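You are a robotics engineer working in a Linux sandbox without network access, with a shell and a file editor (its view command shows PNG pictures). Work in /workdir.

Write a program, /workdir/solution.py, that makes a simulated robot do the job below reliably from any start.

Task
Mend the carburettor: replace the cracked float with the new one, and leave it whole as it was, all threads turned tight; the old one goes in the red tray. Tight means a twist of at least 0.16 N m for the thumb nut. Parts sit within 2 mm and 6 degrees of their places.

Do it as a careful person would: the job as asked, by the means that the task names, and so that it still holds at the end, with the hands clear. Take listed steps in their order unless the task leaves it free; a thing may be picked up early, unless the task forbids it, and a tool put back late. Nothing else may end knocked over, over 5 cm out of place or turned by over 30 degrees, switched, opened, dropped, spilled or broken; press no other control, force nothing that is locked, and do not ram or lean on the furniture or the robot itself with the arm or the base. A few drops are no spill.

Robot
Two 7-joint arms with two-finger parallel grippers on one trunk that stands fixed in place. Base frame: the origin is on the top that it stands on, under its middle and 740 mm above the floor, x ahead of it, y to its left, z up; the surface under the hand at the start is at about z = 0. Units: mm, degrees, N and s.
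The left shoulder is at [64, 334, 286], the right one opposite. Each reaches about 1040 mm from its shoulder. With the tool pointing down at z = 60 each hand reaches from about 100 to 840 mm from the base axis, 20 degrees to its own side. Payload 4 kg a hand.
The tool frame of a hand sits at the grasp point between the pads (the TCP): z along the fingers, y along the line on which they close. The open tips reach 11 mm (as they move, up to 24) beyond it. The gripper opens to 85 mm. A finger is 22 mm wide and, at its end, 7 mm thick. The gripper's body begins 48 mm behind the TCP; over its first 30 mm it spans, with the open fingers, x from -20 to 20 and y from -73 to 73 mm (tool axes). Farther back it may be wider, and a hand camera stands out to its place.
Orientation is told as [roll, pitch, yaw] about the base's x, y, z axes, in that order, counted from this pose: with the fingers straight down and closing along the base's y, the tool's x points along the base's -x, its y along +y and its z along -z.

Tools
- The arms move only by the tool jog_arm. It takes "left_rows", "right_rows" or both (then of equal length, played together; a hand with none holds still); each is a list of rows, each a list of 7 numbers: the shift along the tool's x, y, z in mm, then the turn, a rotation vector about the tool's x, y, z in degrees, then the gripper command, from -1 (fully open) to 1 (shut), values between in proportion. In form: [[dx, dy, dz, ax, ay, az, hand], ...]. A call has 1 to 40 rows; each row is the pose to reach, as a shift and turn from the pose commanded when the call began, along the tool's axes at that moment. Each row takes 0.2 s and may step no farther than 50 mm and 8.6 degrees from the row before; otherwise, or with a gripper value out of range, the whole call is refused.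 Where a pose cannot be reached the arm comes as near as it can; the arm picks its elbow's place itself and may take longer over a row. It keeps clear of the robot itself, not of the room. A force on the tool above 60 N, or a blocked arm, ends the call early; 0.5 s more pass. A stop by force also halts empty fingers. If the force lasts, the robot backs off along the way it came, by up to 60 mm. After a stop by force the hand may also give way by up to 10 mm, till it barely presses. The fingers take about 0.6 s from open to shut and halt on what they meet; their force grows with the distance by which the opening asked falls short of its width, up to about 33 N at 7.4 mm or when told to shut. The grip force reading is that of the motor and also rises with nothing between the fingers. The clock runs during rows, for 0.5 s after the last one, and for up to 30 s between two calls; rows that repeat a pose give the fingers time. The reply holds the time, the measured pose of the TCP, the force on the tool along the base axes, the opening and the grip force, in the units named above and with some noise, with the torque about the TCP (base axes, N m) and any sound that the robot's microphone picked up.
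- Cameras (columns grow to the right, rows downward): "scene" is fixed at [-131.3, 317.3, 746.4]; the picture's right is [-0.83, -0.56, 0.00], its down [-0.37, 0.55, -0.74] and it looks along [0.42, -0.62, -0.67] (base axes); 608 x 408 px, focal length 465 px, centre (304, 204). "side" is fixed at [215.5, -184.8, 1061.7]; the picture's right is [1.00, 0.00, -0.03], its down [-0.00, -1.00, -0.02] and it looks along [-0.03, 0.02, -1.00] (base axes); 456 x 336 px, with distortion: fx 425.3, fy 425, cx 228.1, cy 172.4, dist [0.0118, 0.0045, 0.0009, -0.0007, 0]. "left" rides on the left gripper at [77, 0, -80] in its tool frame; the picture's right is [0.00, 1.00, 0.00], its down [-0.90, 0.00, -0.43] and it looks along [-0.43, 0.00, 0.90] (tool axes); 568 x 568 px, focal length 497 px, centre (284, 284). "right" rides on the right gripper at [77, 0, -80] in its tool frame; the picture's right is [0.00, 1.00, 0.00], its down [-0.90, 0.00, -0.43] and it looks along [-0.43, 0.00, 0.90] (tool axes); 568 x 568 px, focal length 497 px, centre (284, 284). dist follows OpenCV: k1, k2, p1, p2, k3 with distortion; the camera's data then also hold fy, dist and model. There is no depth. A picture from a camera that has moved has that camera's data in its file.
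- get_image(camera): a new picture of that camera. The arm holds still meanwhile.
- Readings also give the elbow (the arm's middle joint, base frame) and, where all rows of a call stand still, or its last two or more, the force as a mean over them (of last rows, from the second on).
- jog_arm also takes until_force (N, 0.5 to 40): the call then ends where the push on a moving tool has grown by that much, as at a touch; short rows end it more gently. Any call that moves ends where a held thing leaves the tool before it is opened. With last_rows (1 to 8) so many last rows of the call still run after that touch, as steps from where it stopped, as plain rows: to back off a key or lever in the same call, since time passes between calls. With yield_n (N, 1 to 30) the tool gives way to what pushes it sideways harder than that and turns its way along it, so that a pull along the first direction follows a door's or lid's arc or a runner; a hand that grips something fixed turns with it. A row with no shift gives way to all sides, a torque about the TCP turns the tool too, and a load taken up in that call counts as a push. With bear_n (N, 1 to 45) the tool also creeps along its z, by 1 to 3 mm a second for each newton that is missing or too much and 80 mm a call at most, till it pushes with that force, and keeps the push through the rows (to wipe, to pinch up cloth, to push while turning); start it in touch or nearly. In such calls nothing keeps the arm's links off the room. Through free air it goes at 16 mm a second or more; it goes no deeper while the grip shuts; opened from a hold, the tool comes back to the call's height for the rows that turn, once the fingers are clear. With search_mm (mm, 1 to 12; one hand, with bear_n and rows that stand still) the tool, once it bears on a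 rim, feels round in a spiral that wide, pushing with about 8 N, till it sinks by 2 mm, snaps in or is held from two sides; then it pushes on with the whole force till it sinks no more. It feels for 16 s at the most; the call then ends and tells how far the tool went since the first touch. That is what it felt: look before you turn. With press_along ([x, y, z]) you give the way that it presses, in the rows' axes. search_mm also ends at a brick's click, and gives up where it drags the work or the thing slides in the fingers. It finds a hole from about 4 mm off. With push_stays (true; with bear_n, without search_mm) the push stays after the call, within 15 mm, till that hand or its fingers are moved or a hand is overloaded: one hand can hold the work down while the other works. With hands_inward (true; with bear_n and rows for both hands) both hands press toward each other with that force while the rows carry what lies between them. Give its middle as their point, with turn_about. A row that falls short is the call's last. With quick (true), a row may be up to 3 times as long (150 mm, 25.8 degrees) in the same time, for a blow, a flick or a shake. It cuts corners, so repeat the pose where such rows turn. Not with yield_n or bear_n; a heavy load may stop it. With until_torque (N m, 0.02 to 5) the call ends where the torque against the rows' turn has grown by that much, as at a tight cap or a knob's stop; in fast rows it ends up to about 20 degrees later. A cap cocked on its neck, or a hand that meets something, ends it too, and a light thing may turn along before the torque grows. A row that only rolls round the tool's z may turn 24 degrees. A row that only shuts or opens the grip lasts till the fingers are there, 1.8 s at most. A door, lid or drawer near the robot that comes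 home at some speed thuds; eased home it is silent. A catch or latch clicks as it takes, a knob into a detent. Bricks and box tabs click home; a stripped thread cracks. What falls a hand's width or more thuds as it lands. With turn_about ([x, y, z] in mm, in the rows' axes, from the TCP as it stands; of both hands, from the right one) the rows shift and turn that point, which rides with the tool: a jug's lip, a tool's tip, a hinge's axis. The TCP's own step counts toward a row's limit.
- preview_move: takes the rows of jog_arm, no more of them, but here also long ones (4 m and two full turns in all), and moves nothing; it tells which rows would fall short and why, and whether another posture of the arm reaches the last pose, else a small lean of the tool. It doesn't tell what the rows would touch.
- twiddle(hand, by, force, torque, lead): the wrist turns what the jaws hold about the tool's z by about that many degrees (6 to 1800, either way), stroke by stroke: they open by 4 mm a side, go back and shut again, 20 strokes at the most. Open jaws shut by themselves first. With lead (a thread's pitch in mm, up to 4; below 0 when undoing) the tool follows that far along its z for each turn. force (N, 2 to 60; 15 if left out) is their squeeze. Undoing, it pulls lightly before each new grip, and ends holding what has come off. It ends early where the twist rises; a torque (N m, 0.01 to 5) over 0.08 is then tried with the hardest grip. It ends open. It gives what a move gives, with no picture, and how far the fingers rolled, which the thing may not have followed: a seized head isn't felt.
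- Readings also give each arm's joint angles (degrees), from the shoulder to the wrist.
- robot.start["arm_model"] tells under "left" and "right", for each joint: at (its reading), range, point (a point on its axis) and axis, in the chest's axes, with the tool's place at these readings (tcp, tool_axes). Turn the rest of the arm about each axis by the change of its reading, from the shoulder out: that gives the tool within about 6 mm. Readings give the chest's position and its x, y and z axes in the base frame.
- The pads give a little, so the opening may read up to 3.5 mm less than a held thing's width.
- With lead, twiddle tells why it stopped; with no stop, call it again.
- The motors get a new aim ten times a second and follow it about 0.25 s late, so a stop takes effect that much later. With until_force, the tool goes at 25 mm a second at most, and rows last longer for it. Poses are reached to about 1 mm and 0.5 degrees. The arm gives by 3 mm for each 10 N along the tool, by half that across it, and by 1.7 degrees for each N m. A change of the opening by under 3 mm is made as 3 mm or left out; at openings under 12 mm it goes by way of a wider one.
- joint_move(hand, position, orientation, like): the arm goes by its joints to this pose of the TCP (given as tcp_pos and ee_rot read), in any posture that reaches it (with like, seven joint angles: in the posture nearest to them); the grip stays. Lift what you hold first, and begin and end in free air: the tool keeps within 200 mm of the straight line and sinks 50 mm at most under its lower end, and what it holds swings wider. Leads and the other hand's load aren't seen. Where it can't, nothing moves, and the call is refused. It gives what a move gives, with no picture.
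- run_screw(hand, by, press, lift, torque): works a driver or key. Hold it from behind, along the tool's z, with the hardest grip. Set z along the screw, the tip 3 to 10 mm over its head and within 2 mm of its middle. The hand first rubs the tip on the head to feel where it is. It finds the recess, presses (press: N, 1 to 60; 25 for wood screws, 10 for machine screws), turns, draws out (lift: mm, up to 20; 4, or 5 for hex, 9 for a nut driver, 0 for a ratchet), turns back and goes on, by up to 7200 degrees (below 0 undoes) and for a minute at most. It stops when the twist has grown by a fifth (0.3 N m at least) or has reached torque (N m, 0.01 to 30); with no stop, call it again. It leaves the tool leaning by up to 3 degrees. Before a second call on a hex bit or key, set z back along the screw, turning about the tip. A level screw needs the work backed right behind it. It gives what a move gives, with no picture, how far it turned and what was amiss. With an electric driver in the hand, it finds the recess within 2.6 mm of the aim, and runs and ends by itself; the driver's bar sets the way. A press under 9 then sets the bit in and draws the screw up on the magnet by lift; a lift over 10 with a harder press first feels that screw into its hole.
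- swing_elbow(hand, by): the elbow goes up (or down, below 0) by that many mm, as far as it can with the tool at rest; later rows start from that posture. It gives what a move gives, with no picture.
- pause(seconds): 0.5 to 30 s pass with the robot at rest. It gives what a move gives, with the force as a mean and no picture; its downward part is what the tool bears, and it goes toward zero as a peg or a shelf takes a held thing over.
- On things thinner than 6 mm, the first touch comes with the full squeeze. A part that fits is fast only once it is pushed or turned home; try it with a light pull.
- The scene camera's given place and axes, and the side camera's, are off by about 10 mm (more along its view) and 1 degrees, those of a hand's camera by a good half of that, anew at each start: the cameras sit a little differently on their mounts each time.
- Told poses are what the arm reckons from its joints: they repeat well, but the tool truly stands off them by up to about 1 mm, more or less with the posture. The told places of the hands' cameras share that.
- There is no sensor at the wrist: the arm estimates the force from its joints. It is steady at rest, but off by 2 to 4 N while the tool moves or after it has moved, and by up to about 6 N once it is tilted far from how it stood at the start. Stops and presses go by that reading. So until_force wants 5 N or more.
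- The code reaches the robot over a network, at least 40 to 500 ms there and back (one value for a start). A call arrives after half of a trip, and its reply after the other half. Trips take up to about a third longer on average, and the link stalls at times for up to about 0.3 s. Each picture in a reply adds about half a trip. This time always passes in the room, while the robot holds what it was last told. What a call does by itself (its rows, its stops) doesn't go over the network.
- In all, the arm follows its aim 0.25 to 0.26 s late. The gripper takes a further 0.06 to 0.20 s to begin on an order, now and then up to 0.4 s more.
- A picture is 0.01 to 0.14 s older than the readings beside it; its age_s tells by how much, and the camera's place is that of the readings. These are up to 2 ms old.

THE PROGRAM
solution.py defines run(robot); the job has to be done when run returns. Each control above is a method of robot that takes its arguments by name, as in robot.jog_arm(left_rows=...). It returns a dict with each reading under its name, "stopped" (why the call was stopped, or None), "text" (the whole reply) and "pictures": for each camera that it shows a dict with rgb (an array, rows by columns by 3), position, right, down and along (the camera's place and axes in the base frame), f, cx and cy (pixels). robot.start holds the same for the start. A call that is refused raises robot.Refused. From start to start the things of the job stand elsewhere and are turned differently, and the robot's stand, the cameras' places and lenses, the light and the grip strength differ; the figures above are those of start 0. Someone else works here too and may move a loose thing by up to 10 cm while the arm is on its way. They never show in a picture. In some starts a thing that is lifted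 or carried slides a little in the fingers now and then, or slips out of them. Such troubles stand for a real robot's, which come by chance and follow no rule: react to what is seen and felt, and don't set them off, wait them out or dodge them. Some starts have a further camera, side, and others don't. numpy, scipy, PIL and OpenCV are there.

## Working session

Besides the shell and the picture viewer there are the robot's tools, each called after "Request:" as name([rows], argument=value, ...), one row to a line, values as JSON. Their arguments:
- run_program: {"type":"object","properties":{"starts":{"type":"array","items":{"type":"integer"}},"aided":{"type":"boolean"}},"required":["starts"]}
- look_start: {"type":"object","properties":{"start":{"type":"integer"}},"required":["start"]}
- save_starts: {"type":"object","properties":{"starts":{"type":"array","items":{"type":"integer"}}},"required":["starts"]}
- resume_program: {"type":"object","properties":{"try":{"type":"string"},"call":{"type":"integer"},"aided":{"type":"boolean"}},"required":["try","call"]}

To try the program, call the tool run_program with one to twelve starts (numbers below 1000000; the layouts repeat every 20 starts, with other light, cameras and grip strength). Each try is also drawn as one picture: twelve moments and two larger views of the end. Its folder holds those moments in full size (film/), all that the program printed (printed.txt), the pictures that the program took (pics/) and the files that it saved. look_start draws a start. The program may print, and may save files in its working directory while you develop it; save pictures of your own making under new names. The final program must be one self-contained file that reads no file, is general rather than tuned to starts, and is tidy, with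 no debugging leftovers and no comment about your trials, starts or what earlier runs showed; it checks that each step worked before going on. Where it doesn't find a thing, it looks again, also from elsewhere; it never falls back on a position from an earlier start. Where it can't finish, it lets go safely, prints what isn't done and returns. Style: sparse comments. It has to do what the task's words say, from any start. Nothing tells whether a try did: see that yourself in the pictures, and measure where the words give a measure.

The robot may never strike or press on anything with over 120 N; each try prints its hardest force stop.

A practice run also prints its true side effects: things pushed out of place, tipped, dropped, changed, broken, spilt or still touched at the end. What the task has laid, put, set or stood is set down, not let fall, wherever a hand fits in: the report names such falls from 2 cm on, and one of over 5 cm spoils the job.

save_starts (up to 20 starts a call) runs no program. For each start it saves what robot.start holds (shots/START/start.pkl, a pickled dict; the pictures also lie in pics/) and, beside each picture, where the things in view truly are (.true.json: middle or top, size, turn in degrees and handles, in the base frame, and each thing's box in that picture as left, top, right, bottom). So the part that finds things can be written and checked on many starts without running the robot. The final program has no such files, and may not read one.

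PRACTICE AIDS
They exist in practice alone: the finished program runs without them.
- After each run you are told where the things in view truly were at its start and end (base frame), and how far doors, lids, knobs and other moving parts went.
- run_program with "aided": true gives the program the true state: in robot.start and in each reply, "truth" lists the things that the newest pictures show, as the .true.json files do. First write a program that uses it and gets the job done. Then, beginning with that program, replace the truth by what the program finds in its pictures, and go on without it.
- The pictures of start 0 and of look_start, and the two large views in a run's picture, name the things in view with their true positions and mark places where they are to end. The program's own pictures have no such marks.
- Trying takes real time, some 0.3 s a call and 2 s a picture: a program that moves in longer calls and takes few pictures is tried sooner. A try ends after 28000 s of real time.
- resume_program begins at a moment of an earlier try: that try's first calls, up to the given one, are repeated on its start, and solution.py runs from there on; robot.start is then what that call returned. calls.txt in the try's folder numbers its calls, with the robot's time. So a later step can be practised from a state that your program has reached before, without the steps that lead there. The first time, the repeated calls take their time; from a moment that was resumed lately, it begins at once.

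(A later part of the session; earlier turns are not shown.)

```bash
cd /workdir; sed -n 300,432p dev/p4_job.py
```

```text
        for nut, top in zip(self.nuts, studs(self.carb, carb.yaw)):
            nut.top, nut.seat = top, Pose(top, arm.outward(top) + STROKE / 2)
            room.fixtures.append((*top[:2], 5, 131))
        for part in (self.cover, self.ring, self.old):
            part.stand(at(self.carb, part.kind.seat), heading)
            part.seat = Pose(part.top, heading)
        room.fixtures += [(*self.carb[:2], radius, height) for radius, height in ((72, 8), (55, 86), (8, 114))]
        places = room.open_places(TABLE)
        tray = seek(views, TRAY_PATTERN, places)
        flat = part_patterns(NEW_FLOAT)[0][0]
        spare = sharpen(views, flat, match(views, flat, places)[0], 6, 0)
        room.tray = tray if tray.score > 0.3 else None
        self.new.top = at(spare.place, NEW_FLOAT.height) if spare.score > 0.5 else None

    def measure(self, part, reach):
        """Fit an upright part near the place where it was last seen; False if it is not there."""
        fit = self.look().locate(part.kind, part.top, part.axes, lattice(reach, 0.5), FLAT)
        if fit.support > 0.42:
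            part.top, part.axes = fit.top, fit.axes
        return fit.support > 0.42

    def gauge(self, nut):
        """Measure the height of a nut on its stud; False if it is not there."""
        fit = self.look().locate(NUT, at(nut.seat.p, nut.top[2]), np.eye(3), lattice(4, 0.25, UP), RISE)
        if fit.support > 0.4:
            nut.top = fit.top
        return fit.support > 0.4

    def hunt(self, patterns, near, known=(), perches=()):
        """Places that have the thing's colours: near its last place, where the scene shows them, then all over."""
        left, place, tried = self.room.open_places(TABLE), at(near, 0), []
        left = left[np.linalg.norm(left - at(self.arm.shoulder, 0), axis=1) < 950]
        for _ in range(18):
            view, distance = self.overlook(place), np.linalg.norm(left - place, axis=1)
            unseen, found, fresh = distance > 70, [], []
            if view:
                unseen &= (distance > 260) | (view.colours(left) != COLOURS.index("table"))
                view.blank(known)
                for pattern, yaws in patterns:
                    found += match([view], pattern, self.room.open_places(place + lattice(270, 3.5)), yaws, 4)
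                    found += [match([view], pattern, at(self.carb, z) + lattice(48, 2), yaws)[0] for z in perches]
            for spot, _, score in sorted(found, key=lambda m: -m.score):
                if score > 0.62 and sum(np.linalg.norm(spot - other) < 14 for other in tried + fresh) < 2:
                    tried.append(spot)
                    fresh.append(spot)
                    yield spot
            left, scene = left[unseen], self.scene()
            if not len(left):
                return
            scene.blank(known, 8)
            hint = max((match([scene], pattern, left, yaws)[0] for pattern, yaws in patterns), key=lambda m: m.score)
            place = hint.place if hint.score > 0.8 else min(left, key=partial(apart, near))

    def identify(self, kind, place):
        """The part at this place, if it is plain in one view or alike in views from two sides; else None."""
        likely, headings = [], []
        for _ in range(3):
            view = self.look_at(place + UP * kind.height / 2, max(220, 9 * kind.extent),
                                lambda q: -40 * sum(abs(wrap(q.heading - other)) < 70 for other in headings))
            if view is None or any(abs(wrap(self.arm.pose.heading - other)) < 25 for other in headings):
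                break
            headings.append(self.arm.pose.heading)
            view.blank(self.room.twins(kind))
            fit = view.recognise(kind, place)
            alike = [other for other in likely if kind.alike(fit, other)]
            if fit.support > 0.8 or fit.support > 0.52 and alike:
                return max([fit, *alike], key=lambda f: f.support)
            if fit.support > 0.52:
                likely.append(fit)
            elif fit.support < 0.35 and not likely:
                break
        return None

    def find(self, part):
        """Search for a part, however it lies, on the table, in the tray or on the carburettor."""
        last, part.top = [] if part.top is None else [part.foot], None
        perches = [GASKET] + [other.top[2] for other in (self.old, self.new, self.cover) if other.on_seat]
        known = self.room.clutter() + self.room.twins(part.kind)
        elsewhere = self.hunt(part_patterns(part.kind), last[0] if last else self.arm.p, known, perches)
        for place in itertools.chain(last, elsewhere):
            fit = self.identify(part.kind, place)
            if fit:
                part.top, part.axes = fit.top, fit.axes
                return
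        raise Trouble(f"the {part.name} is not to be found")

    def see_tray(self, view, near):
        found = seek([view], TRAY_PATTERN, near + lattice(40, 6))
        if found.score > 0.8:
            self.room.tray = found
        return found.score > 0.8

    def find_tray(self):
        for place in self.hunt([(TRAY_PATTERN, HALF_TURN)], self.room.tray.place if self.room.tray else self.carb):
            view = self.look_at(place, 330)
            if view and self.see_tray(view, place):
                return
        raise Trouble("the tray is not to be found")

    def in_hand(self, part):
        """The held part as the camera sees it; None if it has tipped or slid too far in the fingers."""
        view, arm, kind = self.look(), self.arm, part.kind
        top, axes = arm.p + arm.axes @ part.hold.offset, arm.axes @ part.hold.turn
        along_pads = lattice(10, 0.5, arm.axes[:, 0], arm.axes[:, 2])
        free = view.locate(kind, top, axes, along_pads, [*FREE, about(arm.axes[:, 1])])
        slide = free.top[2] - top[2]
        flat = view.locate(kind, top + UP * slide * (abs(slide) > 1.2), axes, lattice(5, 0.5), FLAT)
        tipped = np.linalg.norm(turn_of(free.axes @ flat.axes.T)) > 4 and free.support > flat.support
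        return None if flat.support < 0.42 or tipped or abs(slide) > 6 else flat

    # ------------------------------------------------------------ taking

    def bring(self, part, put):
        self.refused = []
        for _ in range(14):
            try:
                if self.take(part) and put(part):
                    return
            except Slipped:
                self.held, part.top = None, None
                self.arm.open_to(part.kind.opening)
                self.find(part)
                if part is self.cover and put == self.fit:
                    self.restore_ring()
        raise Trouble(f"the {part.name} could not be brought to its place")

    def restore_ring(self):
        """Fit the ring again if the falling cover has knocked it off."""
        if self.cover.foot[2] > 40:
            self.bring(self.cover, self.lay_aside)
        self.find(self.ring)
        if not self.ring.on_seat:
            self.bring(self.ring, self.fit)
```

```bash
cd /workdir; cat dev/p0_head.py dev/p3_motion.py dev/p2_room.py
```

```text
"""Replace the carburettor's cracked float, using one arm and its hand camera."""
import itertools
from contextlib import suppress
from dataclasses import dataclass, replace
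from functools import cached_property, partial
from typing import NamedTuple

import cv2
import numpy as np
from scipy.optimize import least_squares
from scipy.spatial import ConvexHull
from scipy.spatial.distance import cdist
from scipy.spatial.transform import Rotation

UP = np.array([0.0, 0.0, 1.0])


class Trouble(Exception):
    """A step that cannot be finished."""


class Slipped(Exception):
    """The held part has left the fingers."""


def spin(vector):
    return Rotation.from_rotvec(vector, degrees=True).as_matrix()


def turn_of(matrix):
    return Rotation.from_matrix(matrix).as_rotvec(degrees=True)


def toward(angle):
    return np.array([np.cos(np.radians(angle)), np.sin(np.radians(angle)), 0.0])


def bearing(vector):
    return float(np.degrees(np.arctan2(vector[1], vector[0])))


def wrap(angle, period=360.0):
    return (angle + period / 2) % period - period / 2


def at(point, z):
    return np.array([point[0], point[1], z], float)


def apart(a, b):
    return float(np.hypot(a[0] - b[0], a[1] - b[1]))


def hoop(radii, z, count=12, x=0.0):
    return np.array([toward(a) * r + [x, 0, z] for r in radii for a in np.arange(count) * 360 / count + 7 * r])


def border(half_x, half_y, z, count=7):
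    line = np.linspace(-1, 1, count)
    return np.array([[u * half_x, v * half_y, z] for u in line for v in line if 1 in (abs(u), abs(v))])


def balls(points, radius):
    return np.c_[points, np.broadcast_to(radius, len(points))]


def lattice(reach, step, *ways):
    """Shifts on a grid along the given ways, x and y if none are given."""
    ways = np.array(ways or np.eye(3)[:2])
    line = np.arange(-round(reach / step), round(reach / step) + 1) * step
    return np.array(list(itertools.product(line, repeat=len(ways)))) @ ways


# ---------------------------------------------------------------- the arm

HOVER = 45.0


class Arm:
    UPPER, FORE, WRIST, NEAREST, FARTHEST = 421.0, 314.0, 310.0, 275.0, 716.0

    def __init__(self, robot, side):
        self.robot, self.side, self.state = robot, side, robot.start
        self.sense = 1 if side == "right" else -1
        joints = robot.start["arm_model"][side]["point"]
        self.shoulder = at(joints[0], joints[1][2]) + robot.start["chest position"]
        camera = robot.start["pictures"][side]
        self.camera, self.gaze = (camera["position"] - self.p) @ self.axes, camera["along"] @ self.axes
        self.opening, self.load = 85.0, None
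        self.sync()

    def read(self, name):
        return np.array(self.state[f"{self.side}_{name}"], float)

    @property
    def p(self):
        return self.read("tcp_pos")

    @property
    def axes(self):
        return Rotation.from_euler("xyz", self.read("ee_rot"), degrees=True).as_matrix() @ FLIP

    @property
    def width(self):
        return float(self.read("width"))

    def sync(self):
        """Take the measured pose for the commanded one."""
        self.aim = p, axes = self.p, self.axes
        lean = toward(bearing(axes[:, 2])) * np.degrees(np.arccos(min(-axes[2, 2], 1.0)))
        heading = bearing(spin(np.cross(UP, lean)) @ axes[:, 0])
        roughly = self.outward(p) + self.sense * self.read("joint angles")[6]
        self.pose = Pose(p, roughly + wrap(heading - roughly), lean)

    def links(self):
        """Balls along the arm."""
        wrist, palm = (self.p - self.axes[:, 2] * behind for behind in (self.WRIST, 60))
        joints = [at(self.shoulder, 30), self.shoulder, self.read("elbow"), wrist, palm]
        return balls(np.vstack([np.linspace(a, b, 14) for a, b in zip(joints, joints[1:])]), 50)

    def body(self, pose, hand):
        """The hand's balls and some for the forearm, in the base frame."""
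        axes = pose.axes
        wrist = pose.p - axes[:, 2] * self.WRIST
        forearm = np.linspace(wrist, at((wrist + self.shoulder) / 2, self.shoulder[2] + 230), 5)
        return np.vstack([balls(pose.p + hand[:, :3] @ axes.T, hand[:, 3]), balls(forearm, 58)])

    def outward(self, p):
        return bearing(p - self.shoulder)

    def twist(self, pose):
        return pose.heading - self.outward(pose.p)

    def reaches(self, pose):
        """Whether the wrist is neither too near the shoulder nor too far from it, nor bent too sharply."""
        along = pose.axes[:, 2]
        wrist = pose.p - along * self.WRIST - self.shoulder
        reach = np.linalg.norm(wrist)
        if reach > self.FARTHEST or np.hypot(*wrist[:2]) < max(self.NEAREST - max(0.0, wrist[2] - 50) / 3, 120):
            return False
        bend = np.arccos((reach ** 2 + self.FORE ** 2 - self.UPPER ** 2) / (2 * reach * self.FORE))
        slope = np.arcsin(wrist[2] / reach) - bend
        return at(toward(bearing(wrist)) * np.cos(slope), np.sin(slope)) @ along > -0.42

    def reaches_down(self, pose):
        return self.reaches(pose) and self.reaches(pose.shifted(UP * HOVER))

    def leaning(self, p, twist):
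        """The pose at p that leans no farther than the arm's reach demands."""
        out = self.outward(p)
        poses = (Pose(p, out + twist, toward(out) * lean) for lean in sorted(range(-50, 51, 2), key=abs))
        return next(filter(self.reaches, poses), Pose(p, out + twist))

    def arc(self, a, b):
        """Poses from a to b on a curve about the shoulder."""
        first, last = (np.array([apart(q.p, self.shoulder), self.outward(q.p), q.p[2], self.twist(q)]) for q in (a, b))
        if apart(a.p, b.p) < 20 and abs(a.heading - b.heading) < 20:
            return [a, b]
        count = 2 + int(max(apart(a.p, b.p) / 30, abs(b.heading - a.heading) / 13))
        between = [self.leaning(at(self.shoulder + toward(out) * radius, z), twist)
                   for radius, out, z, twist in np.linspace(first, last, count)]
        return [a, *between, b]

    def ways(self, a, b):
        """Arcs from a to b with the wrist turning on the way, at the end, at the start, or well back from both."""
        yield self.arc(a, b)
        for place, wrist in ((b, a), (a, b)):
            corner = self.leaning(place.p, self.twist(wrist))
            yield self.arc(a, corner) + self.arc(corner, b)[1:]
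        yield [a, *self.arc(a.shifted(-3 * a.lean), b.shifted(-3 * b.lean)), b]

    def call(self, name, **arguments):
        self.state = getattr(self.robot, name)(**arguments)
        if self.load and self.width < 2 * self.load.radius - 9:
            self.load = None
            self.sync()
            raise Slipped("the part has left the fingers")

    def play(self, rows, **options):
        """Run rows of shifts and turns; False if the arm was stopped or fell short."""
        rows = [[float(v) for v in (*row, 1 - self.opening / 42.5)] for row in rows]
        self.call("jog_arm", **{self.side + "_rows": rows}, **options)
        if self.state["stopped"] or "out of reach" in self.state["text"]:
            self.sync()
            return False
        p, axes = self.aim
        self.aim = (p + axes @ rows[-1][:3], axes @ spin(rows[-1][3:6]))
        return True

    def move(self, *poses, step=35, **options):
        """Go through the poses on straight lines; False if the arm was stopped or fell short."""
        path = in_steps((self.pose, *poses), step)
        while path:
            p, axes = self.aim
            rows = [[*axes.T @ (q.p - p), *turn_of(axes.T @ q.axes)] for q in path[:40]]
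            rows = list(itertools.takewhile(lambda row: np.linalg.norm(row[3:]) < 160, rows))
            if not self.play(rows, **options):
                return False
            self.pose, path = path[len(rows) - 1], path[len(rows):]
        return True

    def straighten(self, shift=0.0):
        """Lift the hand and take the plain posture with the elbow up, in which all joints have room."""
        self.move(self.pose.level(max(self.p[2], 370)))
        pose = self.leaning(at(self.p + shift, max(self.p[2], 370)), np.clip(self.twist(self.pose), -100, 100))
        angles = Rotation.from_matrix(pose.axes @ FLIP).as_euler("xyz", degrees=True)
        like = [self.sense * self.outward(pose.p), 20, 0, 85, 0, 80, float(self.sense * self.twist(pose))]
        with suppress(self.robot.Refused):
            self.call("joint_move", hand=self.side, position=pose.p.tolist(), orientation=angles.tolist(), like=like)
            self.sync()

    def feel(self, z, force):
        """Go straight up or down to z; False if a touch holds the tool back."""
        goal, (line, axes) = self.pose.level(z), self.aim
        for _ in range(5):
            before = self.p[2]
            if self.move(goal, step=4, until_force=force):
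                if abs(self.p[2] - z) < 3.2:
                    return True
                self.move(goal.level(self.p[2]))
                break
            self.aim, self.pose = (at(line, self.p[2]), axes), goal.level(self.p[2])
            if abs(self.p[2] - before) < 0.7:
                break
        return False

    def roll(self, angle, sink=0.0):
        """Turn about the fingers, slowly enough for the wrist to do it without the elbow."""
        count = int(np.ceil(abs(angle) / 10.5))
        if not self.play(np.linspace(0, [0, 0, sink, 0, 0, angle], count + 1)[1:]):
            raise Trouble("the wrist was stopped in a turn")
        self.pose = Pose(self.pose.p - UP * sink, self.pose.heading - angle)

    def rest(self):
        self.play([[0] * 6])

    def settle(self):
        """Take up the servo's standing error."""
        for _ in range(4):
            if apart(self.p, self.pose.p) <= 0.45 and abs(self.p[2] - self.pose.p[2]) <= 0.7:
                return
            self.aim = (self.p, self.aim[1])
            self.move(self.pose, self.pose)

    def open_to(self, opening):
        self.opening, self.load = opening, None
        self.rest()

    def shut(self, kind):
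        """Close on a part; False, with the fingers open again, if the width is not the part's."""
        self.open_to(0.0)
        if not 2 * kind.radius - 3 < self.width < kind.radius + kind.extent + 1.2:
            self.open_to(kind.opening)
            return False
        self.load = kind
        return True


# ---------------------------------------------------------------- free space

FLIP = np.diag([-1.0, 1.0, -1.0])
TABLE = np.array([450.0, 0, 0]) + lattice(760, 7)


class Pose(NamedTuple):
    """TCP, the direction in which the camera stands out, and where the fingers lean to (its length in degrees)."""
    p: np.ndarray
    heading: float
    lean: np.ndarray = np.zeros(3)

    @property
    def axes(self):
        return spin(np.cross(self.lean, UP)) @ spin(UP * (self.heading - 180)) @ FLIP

    @property
    def pitch(self):
        return float(self.lean @ toward(self.heading))

    def level(self, z):
        return self._replace(p=at(self.p, z))

    def shifted(self, by):
        return self._replace(p=self.p + by)

    def resembles(self, other):
        return np.linalg.norm(self.p - other.p) < 70 and np.linalg.norm(turn_of(self.axes.T @ other.axes)) < 25


def aimed(spot, target, heading, pitch):
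    """The pose that puts a point of the tool frame on the target, a little higher where the fingers slant."""
    pose = Pose(target, heading, toward(heading) * pitch)
    return pose.shifted(UP * min(0.17 * abs(pitch), 7) - pose.axes @ spot)


def in_steps(poses, step):
    """The way through the poses, cut into steps that the arm can follow."""
    path = []
    for a, b in zip(poses, poses[1:]):
        turn = np.hypot(b.heading - a.heading, 1.2 * np.linalg.norm(b.lean - a.lean))
        turn = max(turn, np.linalg.norm(turn_of(a.axes.T @ b.axes)))
        count = int(max(1, np.ceil(np.linalg.norm(b.p - a.p) / step), np.ceil(turn / 7)))
        path += [Pose(*(u + (v - u) * k / count for u, v in zip(a, b))) for k in range(1, count + 1)]
    return path


def finger_balls(opening):
    half = opening / 2
    finger = (half + 4, 16, 7), (half + 4, 2, 7), (half + 8, -14, 10), (half + 16, -34, 12), (half / 2 + 38, -62, 15)
    return np.array([(x, side * y, z, r) for side in (-1, 1) for x in (-5, 5) for y, z, r in finger], float)


def hand_balls(opening):
    """The hand and the wrist as balls in the tool frame: x, y, z, radius."""
    body = (0, 0, -75, 28), (0, 0, -115, 45), (90, 0, -88, 26), (55, 0, -100, 18), (-50, 0, -108, 26)
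    wrist = (50, 0, -155, 50), (0, 0, -160, 52), (0, 0, -220, 52), (0, 0, -300, 72), (0, 0, -340, 52)
    return np.vstack([finger_balls(opening), body, wrist])


class Room:
    """What stands on the table, as upright posts (x, y, radius, height), the leaning leaflet and the table's edge."""

    def __init__(self, shoulders, parts):
        self.bases = np.array([np.zeros(3), *(at(shoulder, 0) for shoulder in shoulders)])
        self.fixtures = [(0, 0, 65, 250), (0, 0, 45, 1200), *((x, y, 55, 330) for x, y, _ in shoulders)]
        self.stand = np.vstack([shoulder + hoop([60], 0) for shoulder in shoulders])
        self.parts, self.tray, self.leaflet, self.idle_arm = parts, None, None, None
        self.grid = np.array([500.0, 0, 0]) + lattice(760, 15)
        self.bare, self.edges = np.zeros((0, 3)), None

    def map(self, views):
        """Add the stretches of bare table that the views show."""
        around = self.grid[:, None] + hoop([15, 35, 55], 0)
        bare = np.any([view.colours(around) == COLOURS.index("table") for view in views], 0).mean(1) > 0.95
        self.bare, self.grid = np.vstack([self.bare, self.grid[bare & (self.grid[:, 0] > 0)]]), self.grid[~bare]
        self.edges = ConvexHull(np.vstack([self.bare, self.stand])[:, :2]).equations

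    def inside(self, points):
        """How far the points are from leaving the known table; there may be a wall beyond it."""
        return 55 - np.max(points[..., :2] @ self.edges[:, :2].T + self.edges[:, 2], -1)

    def gap(self, points, without=None):
        posts = self.fixtures + [post for part in self.parts if part is not without for post in part.posts]
        if self.tray:
            walls = self.tray.place + border(TRAY[0] / 2, TRAY[1] / 2, 0) @ spin(UP * self.tray.yaw).T
            posts += [(x, y, 9, TRAY[2]) for x, y, _ in walls]
        x, y, radius, height = np.transpose(posts)
        gaps = np.maximum(np.hypot(points[:, :1] - x, points[:, 1:2] - y) - radius, points[:, 2:] - height).min(1)
        if not self.leaflet:
            return gaps
        foot, facing, _ = self.leaflet
        width, depth, height = LEAFLET
        across, behind, z = (points - foot) @ toward(facing + 90), (foot - points) @ toward(facing), points[:, 2]
        face = (z * depth - behind * height) / np.hypot(depth, height)
        outside = abs(across) - width / 2 - 15, -behind, behind - LEAFLET_STAND, z - height, face
        return np.minimum(gaps, np.max(outside, axis=0))

    def clearances(self, body, without=None):
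        """How far each ball keeps from the things on the table and from the idle arm."""
        idle = np.min(cdist(body[:, :3], self.idle_arm[:, :3]) - self.idle_arm[:, 3], 1) - 12
        return np.minimum(self.gap(body[:, :3], without), idle) - body[:, 3]

    def leeways(self, body, without=None):
        """The clearances, also from the table's edge."""
        return np.minimum(self.clearances(body, without), self.inside(body) - body[:, 3])

    def clutter(self):
        """The shapes of the leaflet and the robot, whose colours could be taken for a lost part's."""
        sheet = on_leaflet(np.linspace(-1, 1, 8), np.linspace(0.03, 1, 6))
        sheet = np.vstack([sheet, sheet[::6] * [0, 1, 0] - [LEAFLET_STAND, 0, 0]])
        bases = [balls(np.linspace(base + 30 * UP, base + 450 * UP, 9), 62) for base in self.bases]
        return [balls(self.leaflet.place + sheet @ spin(UP * self.leaflet.yaw).T, 6), *bases, *self.idle_arm]

    def twins(self, kind):
        """The shapes of the known parts that have this kind's colour."""
        return [balls(part.top + part.kind.shell @ part.axes.T, 2.5) for part in self.parts
                if part.top is not None and part.kind.colour == kind.colour and (part.kind is NUT or not part.on_seat)]

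    def open_places(self, places):
        return places[(self.gap(places) > -25) & (self.inside(places) > 0) & (places[:, 0] > 30)]

    def station(self, place, shoulder):
        """The nearest place to this one that the arm can well look down on."""
        roomy = TABLE[(TABLE[:, 0] > 170) & (cdist(TABLE, self.bases).min(1) > 230)]
        roomy = roomy[np.linalg.norm(roomy - shoulder, axis=1) < 850]
        return roomy[np.argmin(np.linalg.norm(roomy - at(place, 0), axis=1))]
```

```bash
cd /workdir; cat dev/p1_vision.py
```

```text
# ---------------------------------------------------------------- the parts

STUD, GASKET = 38.0, 84.0
WHOLE, NEAR, FAR, FLANK = 0.0, 0.12, -0.12, 0.72  # how squarely a rim has to face the eye to show


@dataclass
class Kind:
    """A round part. Depths count from its top face down, offsets along its x."""
    colour: str
    seat: float  # height of its top when fitted
    lead: float  # how far over its seat it meets its post or stud
    grip: float  # height of the TCP over its top
    opening: float
    face: tuple  # two radii within its top face
    barrels: tuple  # its body: radius, depth from, depth to, offset
    rims: tuple  # its edges as seen from above: radius, depth, what shows of it, offset
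    rims_below: tuple = ()
    lies: tuple = ((0, 0), (90, 0))  # tilts and rolls at which it can rest
    pitches: tuple = (-42, 52)  # how far the hand can pitch at it without touching the table
    flip: float = 80.0  # the least turn that gets it off its head

    def __post_init__(self):
        self.radius, _, self.height, _ = np.max(self.barrels, 0)
        self.extent = max(r + abs(x) for r, _, _, x in self.barrels)
        self.rims_below = self.rims_below or [(r, self.height - depth, shows, x) for r, depth, shows, x in self.rims]
        self.shell = np.vstack([hoop([r], -depth, 20, x) for r, *depths, x in self.barrels for depth in depths])
        shrunk = 0.88 * self.shell[::2] - 0.06 * self.height * UP
        self.inner = np.vstack([hoop(self.face, -self.height / 2, 24), shrunk])
        self.worth = {**dict.fromkeys(("white", "green", "brass", "red"), -1.5), "table": -0.3, self.colour: 1}
        if self.colour == "white":
            self.worth["grey"] = 0.6

    def below(self, axes):
        """How far the lowest point lies under the middle of the top face."""
        return self.height if axes[2, 2] > 0.999 else -np.min(self.shell @ axes[2])

    def middle(self, top, axes):
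        return top - axes[:, 2] * self.height / 2

    def alike(self, a, b):
        shift = self.middle(a.top, a.axes) - self.middle(b.top, b.axes)
        return np.linalg.norm(shift) < 8 and abs(a.axes[:, 2] @ b.axes[:, 2]) > 0.9

    def outline(self, top, axes, eye):
        """Points on the edges that show from the eye, and the edges' directions there, in the part's frame."""
        eye = (eye - top) @ axes
        steepness = (eye[2] + self.height / 2) / np.linalg.norm(eye)
        if abs(steepness) < 0.55:
            return self.profile(eye)
        return rim_points(self.rims if steepness > 0 else self.rims_below, eye)

    def profile(self, eye):
        """The outline as seen from the side: the barrels' ends and flanks, where no barrel hides them."""
        ends = [(r, depth, WHOLE, x) for r, *depths, x in self.barrels for depth in depths]
        points, ways = rim_points(ends, eye, 0.4)
        for (radius, first, last, x), side in itertools.product(self.barrels, (90, -90)):
            edge = toward(bearing(eye - [x, 0, 0]) + side) * radius + [x, 0, 0]
            flank = edge - UP * np.arange(first + 0.7, last, 1.2)[:, None]
            points, ways = np.vstack([points, flank]), np.vstack([ways, np.tile(UP, (len(flank), 1))])
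        rays = points[:, None] + (eye - points)[:, None] / np.linalg.norm(eye) * np.geomspace(1, 70, 14)[:, None]
        u, v, w = np.moveaxis(rays, -1, 0)
        hidden = [(np.hypot(u - x, v) < r - 0.15) & (-w > first) & (-w < last) for r, first, last, x in self.barrels]
        shown = ~np.any(hidden, axis=(0, 2))
        return points[shown], ways[shown]


def rim_points(rims, eye, density=1.0):
    points, ways = [], []
    for radius, depth, shows, offset in rims:
        angles = np.linspace(0, 2 * np.pi, int(28 * density + 2 * radius), endpoint=False)
        out = np.stack([np.cos(angles), np.sin(angles), 0 * angles], 1)
        rim = out * radius + [offset, 0, -depth]
        sight = (eye - rim) / np.linalg.norm(eye - rim, axis=1, keepdims=True)
        shown = np.sign(shows) * np.sum(out * sight, 1) >= abs(shows)
        points.append(rim[shown])
        ways.append(np.cross(UP, out)[shown])
    return np.vstack(points), np.vstack(ways)


def ears(*rims):
    return [(radius, depth, WHOLE, x) for radius, depth in rims for x in (STUD, -STUD)]


NUT = Kind(
    "brass", seat=134.0, lead=9.5, grip=12.5, opening=32.0, face=(4.5, 10),
    barrels=((11.3, 0, 9.2, 0), (6.7, 9.2, 14, 0)),
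    rims=((10.7, 0, WHOLE, 0), (3.22, 0, WHOLE, 0), (11.2, 9.2, NEAR, 0), (6.7, 14, FLANK, 0)),
    rims_below=((6.7, 14, WHOLE, 0), (3.22, 14, WHOLE, 0), (10.7, 9.2, WHOLE, 0), (11.2, 0, NEAR, 0)),
    lies=((0, 0), (47, 0), (90, 0), (180, 0)))
COVER = Kind(
    "white", seat=120.0, lead=45.5, grip=2.0, opening=85.0, face=(9, 24),
    barrels=((28, 0.5, 36, 0), (7.7, 0, 36, STUD), (7.7, 0, 36, -STUD), (6.5, -4, 0.5, 0)),
    rims=((25.75, 0, WHOLE, 0), (27.75, 1.9, NEAR, 0), (28, 36, FLANK, 0), *ears((7.55, 0), (3.5, 0.9))),
    rims_below=((27.8, 36, WHOLE, 0), (25, 36, WHOLE, 0), (25, 3, FAR, 0), (27.75, 1.9, FLANK, 0),
                *ears((7.55, 36), (3.5, 35.1))),
    lies=((0, 0), (90, 58), (90, 79), (90, 101), (90, 122), (180, 0)), pitches=(-55, 68), flip=120.0)
RING = Kind(
    "white", seat=114.0, lead=8.6, grip=15.5, opening=40.0, face=(7, 12),
    barrels=((13.5, 0, 9, 0),),
    rims=((13.4, 0, WHOLE, 0), (4.85, 0.5, WHOLE, 0), (13.5, 8.1, NEAR, 0)))
NEW_FLOAT = Kind(
    "brass", seat=102.0, lead=30.0, grip=8.0, opening=58.0, face=(11, 18),
    barrels=((22, 2.5, 15.5, 0), (19.5, 0, 18, 0)),
    rims=((19.5, 0, WHOLE, 0), (22, 2.5, NEAR, 0), (21.9, 15.5, NEAR, 0), (9.65, 0, WHOLE, 0), (8.05, 1.8, FAR, 0)))
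OLD_FLOAT = replace(NEW_FLOAT, colour="brown")


# ---------------------------------------------------------------- pictures

COLOURS = ("none", "table", "white", "grey", "green", "brass", "red", "brown")
FLAT, RISE, FREE = np.eye(6)[:2], np.eye(6)[2:3], np.eye(6)[:3]


def about(axis):
    return [0, 0, 0, *axis]


def sample(image, pixels, smooth=True):
    flat = np.clip(pixels, -1e4, 1e4).reshape(-1, 2).astype(np.float32)
    grid = np.zeros((-(-len(flat) // 1024) * 1024, 2), np.float32)
    grid[:len(flat)] = flat
    found = cv2.remap(image, grid.reshape(-1, 1024, 2), None, cv2.INTER_LINEAR if smooth else cv2.INTER_NEAREST)
    return found.reshape(len(grid), -1)[:len(flat)].reshape(pixels.shape[:-1] + image.shape[2:])


def tint(rgb):
    """Red over green, green over blue and brightness, as logarithms."""
    red, green, blue = np.moveaxis(np.log(rgb + 4), -1, 0)
    return np.stack([red - green, green - blue, (red + green + blue) / 3], -1)


class Fit(NamedTuple):
    top: np.ndarray
    axes: np.ndarray
    support: float


class View:
    """A picture with its camera. The mount is a correction of that camera's told place and axes."""

    def __init__(self, picture, mount=np.zeros(6), table=None):
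        self.rgb = cv2.GaussianBlur(np.asarray(picture["rgb"], np.float32), (0, 0), 0.8)
        self.f, self.middle = picture["f"], np.array([picture["cx"], picture["cy"]])
        self.told = np.array(picture["position"]), np.array([picture[k] for k in ("right", "down", "along")])
        self.remount(mount)
        self.table = self.table_tint() if table is None else table
        self.labels = self.label()

    def remount(self, mount):
        self.eye = self.told[0] + mount[:3] @ self.told[1]
        self.axes = spin(mount[3:]) @ self.told[1]

    def project(self, points):
        seen = (points - self.eye) @ self.axes.T
        return self.middle + self.f * seen[..., :2] / np.maximum(seen[..., 2:], 1.0)

    def inside(self, pixels, margin=0):
        return np.all((pixels >= margin) & (pixels <= np.array(self.rgb.shape[1::-1]) - 1 - margin), -1)

    def table_tint(self):
        """The commonest sandy tint where the table can be."""
        pixels = self.project(np.array([450.0, 0, 0]) + lattice(400, 8))
        seen = tint(sample(self.rgb, pixels[self.inside(pixels)]))
        seen = seen[(abs(seen[:, 0] - 0.15) < 0.2) & (abs(seen[:, 1] - 0.38) < 0.22) & (seen[:, 2] > 3.7)]
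        if len(seen) < 30:
            return np.array([0.12, 0.3, 4.8])
        usual = np.median(seen, 0)
        for _ in range(4):
            off = np.linalg.norm((seen - usual)[:, :2], axis=1)
            usual = np.median(seen[off <= max(0.08, off.min())], 0)
        return usual

    def label(self):
        warm, yellow, light = np.moveaxis(tint(self.rgb) - self.table, -1, 0)
        golden = (yellow > 0.33) | (yellow > 0.14) & (light > 0.42)
        tests = {
            "red": (warm > 0.55) & (yellow < 0.2) & (light > -2.0),
            "brown": (warm > 0.12) & (warm < 0.4) & (yellow > 0.02) & (yellow < 0.4) & (light < -0.5) & (light > -2.6),
            "brass": (warm > -0.2) & (warm < 0.6) & (light > -1.8) & golden,
            "green": (warm < -0.3) & (yellow > -0.03),
            "white": (yellow < -0.105) & (abs(warm + 0.08) < 0.14) & (light > -0.75),
            "grey": (yellow < -0.105) & (abs(warm + 0.08) < 0.14) & (light > -2.0),
            "table": (abs(warm) < 0.09) & (yellow > -0.09) & (yellow < 0.2) & (light > -1.3)}
        return np.select(list(tests.values()), [COLOURS.index(name) for name in tests], 0).astype(np.uint8)

    def blank(self, shapes, margin=0.0):
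        """Leave shapes out of the labels. A shape is a ball (x, y, z, radius) or the hull of several."""
        for shape in map(np.atleast_2d, shapes):
            shape = shape[(shape[:, :3] - self.eye) @ self.axes[2] > 20]
            rims = shape[:, None, :3] + (shape[:, None, 3:] + margin) * (hoop([1.03], 0) @ self.axes)
            if len(shape):
                cv2.fillConvexPoly(self.labels, cv2.convexHull(self.project(rims).reshape(-1, 2).astype(np.int32)), 0)

    def colours(self, points):
        return sample(self.labels, self.project(points), smooth=False)

    def likeness(self, pattern, places, yaw):
        """How well the colours at each place match a pattern."""
        total = np.zeros(len(places))
        for points, worth in pattern:
            values = np.array([worth.get(name, 0.0) for name in COLOURS])
            total += values[self.colours(places[:, None] + points @ spin(UP * yaw).T)].mean(1)
        return total

    def filling(self, kind, fit):
        """How well the colours within a fitted part are that part's."""
        return self.likeness([(kind.inner @ fit.axes.T, kind.worth)], fit.top[None], 0.0)[0]

    def traced(self, points, ways):
        """Pixels of edge points and the edges' normals there."""
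        pixels = self.project(points)
        along = self.project(points + 0.1 * ways) - pixels
        along /= np.linalg.norm(along, axis=-1, keepdims=True) + 1e-9
        return pixels, np.stack([along[..., 1], -along[..., 0]], -1)

    @cached_property
    def grain(self):
        """Edge directions as doubled angles, with strength levelled off at one."""
        tone = cv2.GaussianBlur(np.log(self.rgb + 25), (0, 0), 1.0)
        dx, dy = (cv2.Sobel(tone, -1, *order, scale=1 / 8) for order in ((1, 0), (0, 1)))
        power = np.sum(dx * dx + dy * dy, -1) + 0.035 ** 2
        return np.dstack([np.sum(dx * dx - dy * dy, -1) / power, np.sum(2 * dx * dy, -1) / power])

    def agreement(self, kind, top, axes, shifts, every=1):
        """How well the part's outline lies on edges at each of the shifts."""
        points, ways = (a[::every] for a in kind.outline(top, axes, self.eye))
        points = top + points @ axes.T
        nx, ny = self.traced(points, ways @ axes.T)[1].T
        grain = sample(self.grain, self.project(points + shifts[:, None]))
        return (grain[..., 0] @ (nx * nx - ny * ny) + grain[..., 1] @ (2 * nx * ny)) / len(points)

    def locate(self, kind, top, axes, shifts, freedoms):
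        """Search over the shifts, and over the cover's turn, then fit."""
        top = top + shifts[np.argmax(self.agreement(kind, top, axes, shifts))]
        if kind is COVER:
            turned = [axes @ spin(UP * angle) for angle in range(-18, 19)]
            axes = max(turned, key=lambda a: self.agreement(kind, top, a, np.zeros((1, 3))))
            freedoms = [*freedoms, about(axes[:, 2])]
        return self.refine(kind, top, axes, freedoms)

    def guesses(self, kind, foot, tilt, roll, lift):
        """The likeliest poses for a part that lies in one way, at some height over a point on the line of sight."""
        foot = foot + (self.eye - foot) * lift / (self.eye - foot)[2]
        shifts, found = lattice(3 + kind.extent / 2, 0.5 + kind.extent / 45), []
        for yaw in range(0, 360 if tilt % 180 else 180, 5) if kind is COVER else range(0, 360 if tilt % 180 else 1, 9):
            axes = spin(UP * yaw) @ spin([0, tilt, 0]) @ spin(UP * roll)
            top = foot + at(axes[:, 2] * kind.height / 2, kind.below(axes))
            worth = self.agreement(kind, top, axes, shifts, 1 + int(kind.extent / 12))
            found.append(Fit(top + shifts[np.argmax(worth)], axes, worth.max()))
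        return sorted(found, key=lambda fit: fit.support)[-3:]

    def improve(self, kind, fit):
        """Rock a guess about its middle till its outline lies best, then fit it with all freedoms."""
        shifts = lattice(kind.extent / 8, kind.extent / 32, *self.axes[:2])
        for step in (12, 12, 5):
            middle, tried = kind.middle(fit.top, fit.axes), []
            for axes in spin(lattice(step, step, *np.eye(3))) @ fit.axes:
                top = middle + axes[:, 2] * kind.height / 2
                worth = self.agreement(kind, top, axes, shifts, 2)
                tried.append(Fit(top + shifts[np.argmax(worth)], axes, worth.max()))
            fit = max(tried, key=lambda fit: fit.support)
        return self.refine(kind, *self.refine(kind, fit.top, fit.axes, np.eye(6))[:2], np.eye(6))

    def recognise(self, kind, foot):
        """The best fit among the ways in which the part can lie at about this point, or lean on something there."""
        lies = [(tilt, roll) for tilt, roll in kind.lies if tilt % 180 == 0 or foot[2] < 50]
        resting = [fit for tilt, roll in lies for fit in self.guesses(kind, foot, tilt, roll, 0)]
        fits = [self.refine(kind, top, axes, [*FLAT, about(UP), about(axes[:, 2])]) for top, axes, _ in resting]
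        if max(fit.support for fit in fits) < 0.9:
            rolls, hang = ((0, 45, 90, 135), 30 * (foot[2] > 50)) if kind is COVER else ((0,), 0)
            for lift in (10, 20, 30):
                resting += self.guesses(kind, foot, 0, 0, lift)
            for tilt, roll in itertools.product((20, 42, 62), rolls):
                resting += self.guesses(kind, foot, tilt, roll, -hang / 2)
            for top, axes, support in (self.improve(kind, fit) for fit in resting):
                if top[2] - kind.below(axes) > foot[2] - hang - 5:
                    fits.append(Fit(top, axes, support - 0.08))
        rated = (fit._replace(support=fit.support - 0.35 * (1 - self.filling(kind, fit))) for fit in fits)
        return max(rated, key=lambda fit: fit.support)

    def edges(self, pixels, normals, spread):
        """How far along each normal the likeliest edge lies, and its strength."""
        steps = np.arange(-6, 6.1, 0.5)
        lines = pixels[:, None] + normals[:, None] * steps[:, None]
        aside = normals[:, None, ::-1] * [1, -1]
        profile = sum(sample(self.rgb, lines + k * aside) for k in (-1.5, 0, 1.5)) / 3
        profile /= profile.mean(1, keepdims=True) + 25
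        slope = np.linalg.norm(profile[:, 2:] - profile[:, :-2], axis=-1)
        before, peak, after = slope[:, :-2], slope[:, 1:-1], slope[:, 2:]
        worth = np.minimum(peak, 0.15) * np.exp(-0.5 * (steps[2:-2] / spread) ** 2) * (peak > before) * (peak >= after)
        best = (np.arange(len(pixels)), np.argmax(worth, 1))
        bend = np.minimum(before[best] - 2 * peak[best] + after[best], -1e-6)
        offset = steps[2:-2][best[1]] + 0.25 * np.clip((before[best] - after[best]) / bend, -1, 1)
        return offset, peak[best] * (worth[best] > 0) * self.inside(pixels, 8)

    def refine(self, kind, top, axes, freedoms):
        """Fit the rims to edges. Each freedom is a shift and a turn, six numbers in the base frame."""
        freedoms = np.array(freedoms, float)
        for spread in (2.5, 2.0, 1.5, 1.2, 1.2):
            points, ways = kind.outline(top, axes, self.eye)
            arms = points @ axes.T
            pixels, normals = self.traced(top + arms, ways @ axes.T)
            offset, strength = self.edges(pixels, normals, spread)
            moves = freedoms[:, None, :3] + np.cross(np.radians(freedoms[:, None, 3:]), arms)
            effect = np.sum((self.project(top + arms + 0.1 * moves) - pixels) * normals, -1).T * 10
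            change = np.zeros(len(freedoms))
            for _ in range(6):
                misfit = (offset - effect @ change) / (0.45 * spread)
                weighted = effect.T * np.minimum(strength / 0.06, 1) / (1 + misfit ** 2) ** 2
                change = np.linalg.solve(weighted @ effect + 0.05 * np.eye(len(change)), weighted @ offset)
            top, axes = top + change @ freedoms[:, :3], spin(change @ freedoms[:, 3:]) @ axes
        borne_out = np.sum((abs(offset - effect @ change) < 1.0) & (strength > 0.02))
        return Fit(top, axes, borne_out / max(np.sum(self.inside(pixels, 8)), 0.75 * len(pixels)))


# ---------------------------------------------------------------- colour patterns

LEAFLET, LEAFLET_STAND = (420.0, 152.0, 265.0), 195.0
TRAY, TRAY_FLOOR = (140.0, 110.0, 28.0), 4.0
HALF_TURN = np.arange(0, 180, 20.0)


def on_leaflet(across, upward):
    """A grid on the leaflet's face, which runs from -1 to 1 across and from 0 to 1 upward, and faces along x."""
    width, depth, height = LEAFLET
    return np.array([[-v * depth, u * width / 2, v * height] for u in across for v in upward])


def part_patterns(kind):
    """The patterns of a part that lies flat and of one on its edge, each with the turns to try."""
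    own = {colour: worth for colour, worth in kind.worth.items() if worth > 0}
    ground = {**dict.fromkeys(("table", "green", "red"), 0.3), **{colour: -worth for colour, worth in own.items()}}
    around = (hoop([kind.radius + 4 + kind.height / 2], kind.height / 2, 20), ground)
    flat = np.vstack([hoop(kind.face, kind.height), hoop(kind.face, kind.height / 2)])
    on_edge = border(0.3 * kind.height, 0.7 * kind.radius, kind.radius, 5)
    return [([(flat, own), around], (0.0,)), ([(on_edge, own), around], (0.0, 45.0, 90.0, 135.0))]


CARB_PATTERN = [
    (border(48, 38, 6), {"green": 1.2, "table": -1}),
    (border(72, 62, 0), {"table": 1, "green": -1, "white": -0.4}),
    (hoop([8, 18], 120, 6), {"white": 0.5, "table": -0.5, "green": -0.5}),
    (np.vstack([hoop([7], 131, 6, x) for x in (STUD, -STUD)]), {"brass": 1})]
TRAY_PATTERN = [
    (np.vstack([border(64, 49, 27), border(30, 25, 15, 3)]), {"red": 1, "table": -1}),
    (border(82, 67, 22), {"table": 0.7, "red": -1})]
LEAFLET_PATTERN = [
    (on_leaflet(np.linspace(-0.96, 0.96, 9), np.linspace(0.03, 0.97, 6)), {"white": 1, "table": -1.5, "green": 0.3}),
    (on_leaflet([0.5, 0.7, 0.9], [0.08, 0.2, 0.32]), {"green": 0.6}),
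    (np.array([[x, y, 0] for x in (12, 30) for y in np.linspace(-200, 200, 9)]), {"table": 0.7, "white": -0.7}),
    (np.vstack([on_leaflet([-1.07, 1.07], np.linspace(0.1, 1, 6)),
                on_leaflet(np.linspace(-1, 1, 8), [1.06])]), {"white": -0.7})]
LEAFLET_EDGES = [
    (np.vstack([on_leaflet([-0.98, 0.98], np.linspace(0.02, 0.98, 14)),
                on_leaflet(np.linspace(-0.98, 0.98, 22), [0.015])]), {"white": 1, "table": -1}),
    (np.vstack([on_leaflet([-1.035, 1.035], np.linspace(0.02, 0.98, 14)),
                np.linspace([7, -205, 0], [7, 205, 0], 22)]), {"white": -1, "table": 1}),
    LEAFLET_PATTERN[0]]


class Match(NamedTuple):
    place: np.ndarray
    yaw: float
    score: float


def match(views, pattern, places, yaws=(0.0,), count=1):
    """The best distinct places for a pattern, scored by the mean over the views."""
    scores = np.array([np.mean([v.likeness(pattern, places, yaw) for v in views], 0) for yaw in yaws])
    found = []
    for _ in range(count):
        turn, index = np.unravel_index(np.argmax(scores), scores.shape)
        near = np.linalg.norm(places - places[index], axis=1) < 30
        best = scores[turn, index]
        plateau = places[near & (scores[turn] >= best - 0.03 * abs(best))]
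        found.append(Match(plateau.mean(0), float(yaws[turn]), float(best)))
        scores[:, near] = -9
    return found


def sharpen(views, pattern, found, reach, swing):
    for scale in (1, 1 / 3):
        yaws = found.yaw + np.linspace(-1, 1, 7) * swing * scale if swing else (found.yaw,)
        found = match(views, pattern, found.place + lattice(reach * scale, reach * scale / 5), yaws)[0]
    return found


def seek(views, pattern, places):
    return sharpen(views, pattern, match(views, pattern, places, HALF_TURN)[0], 8, 13)
```

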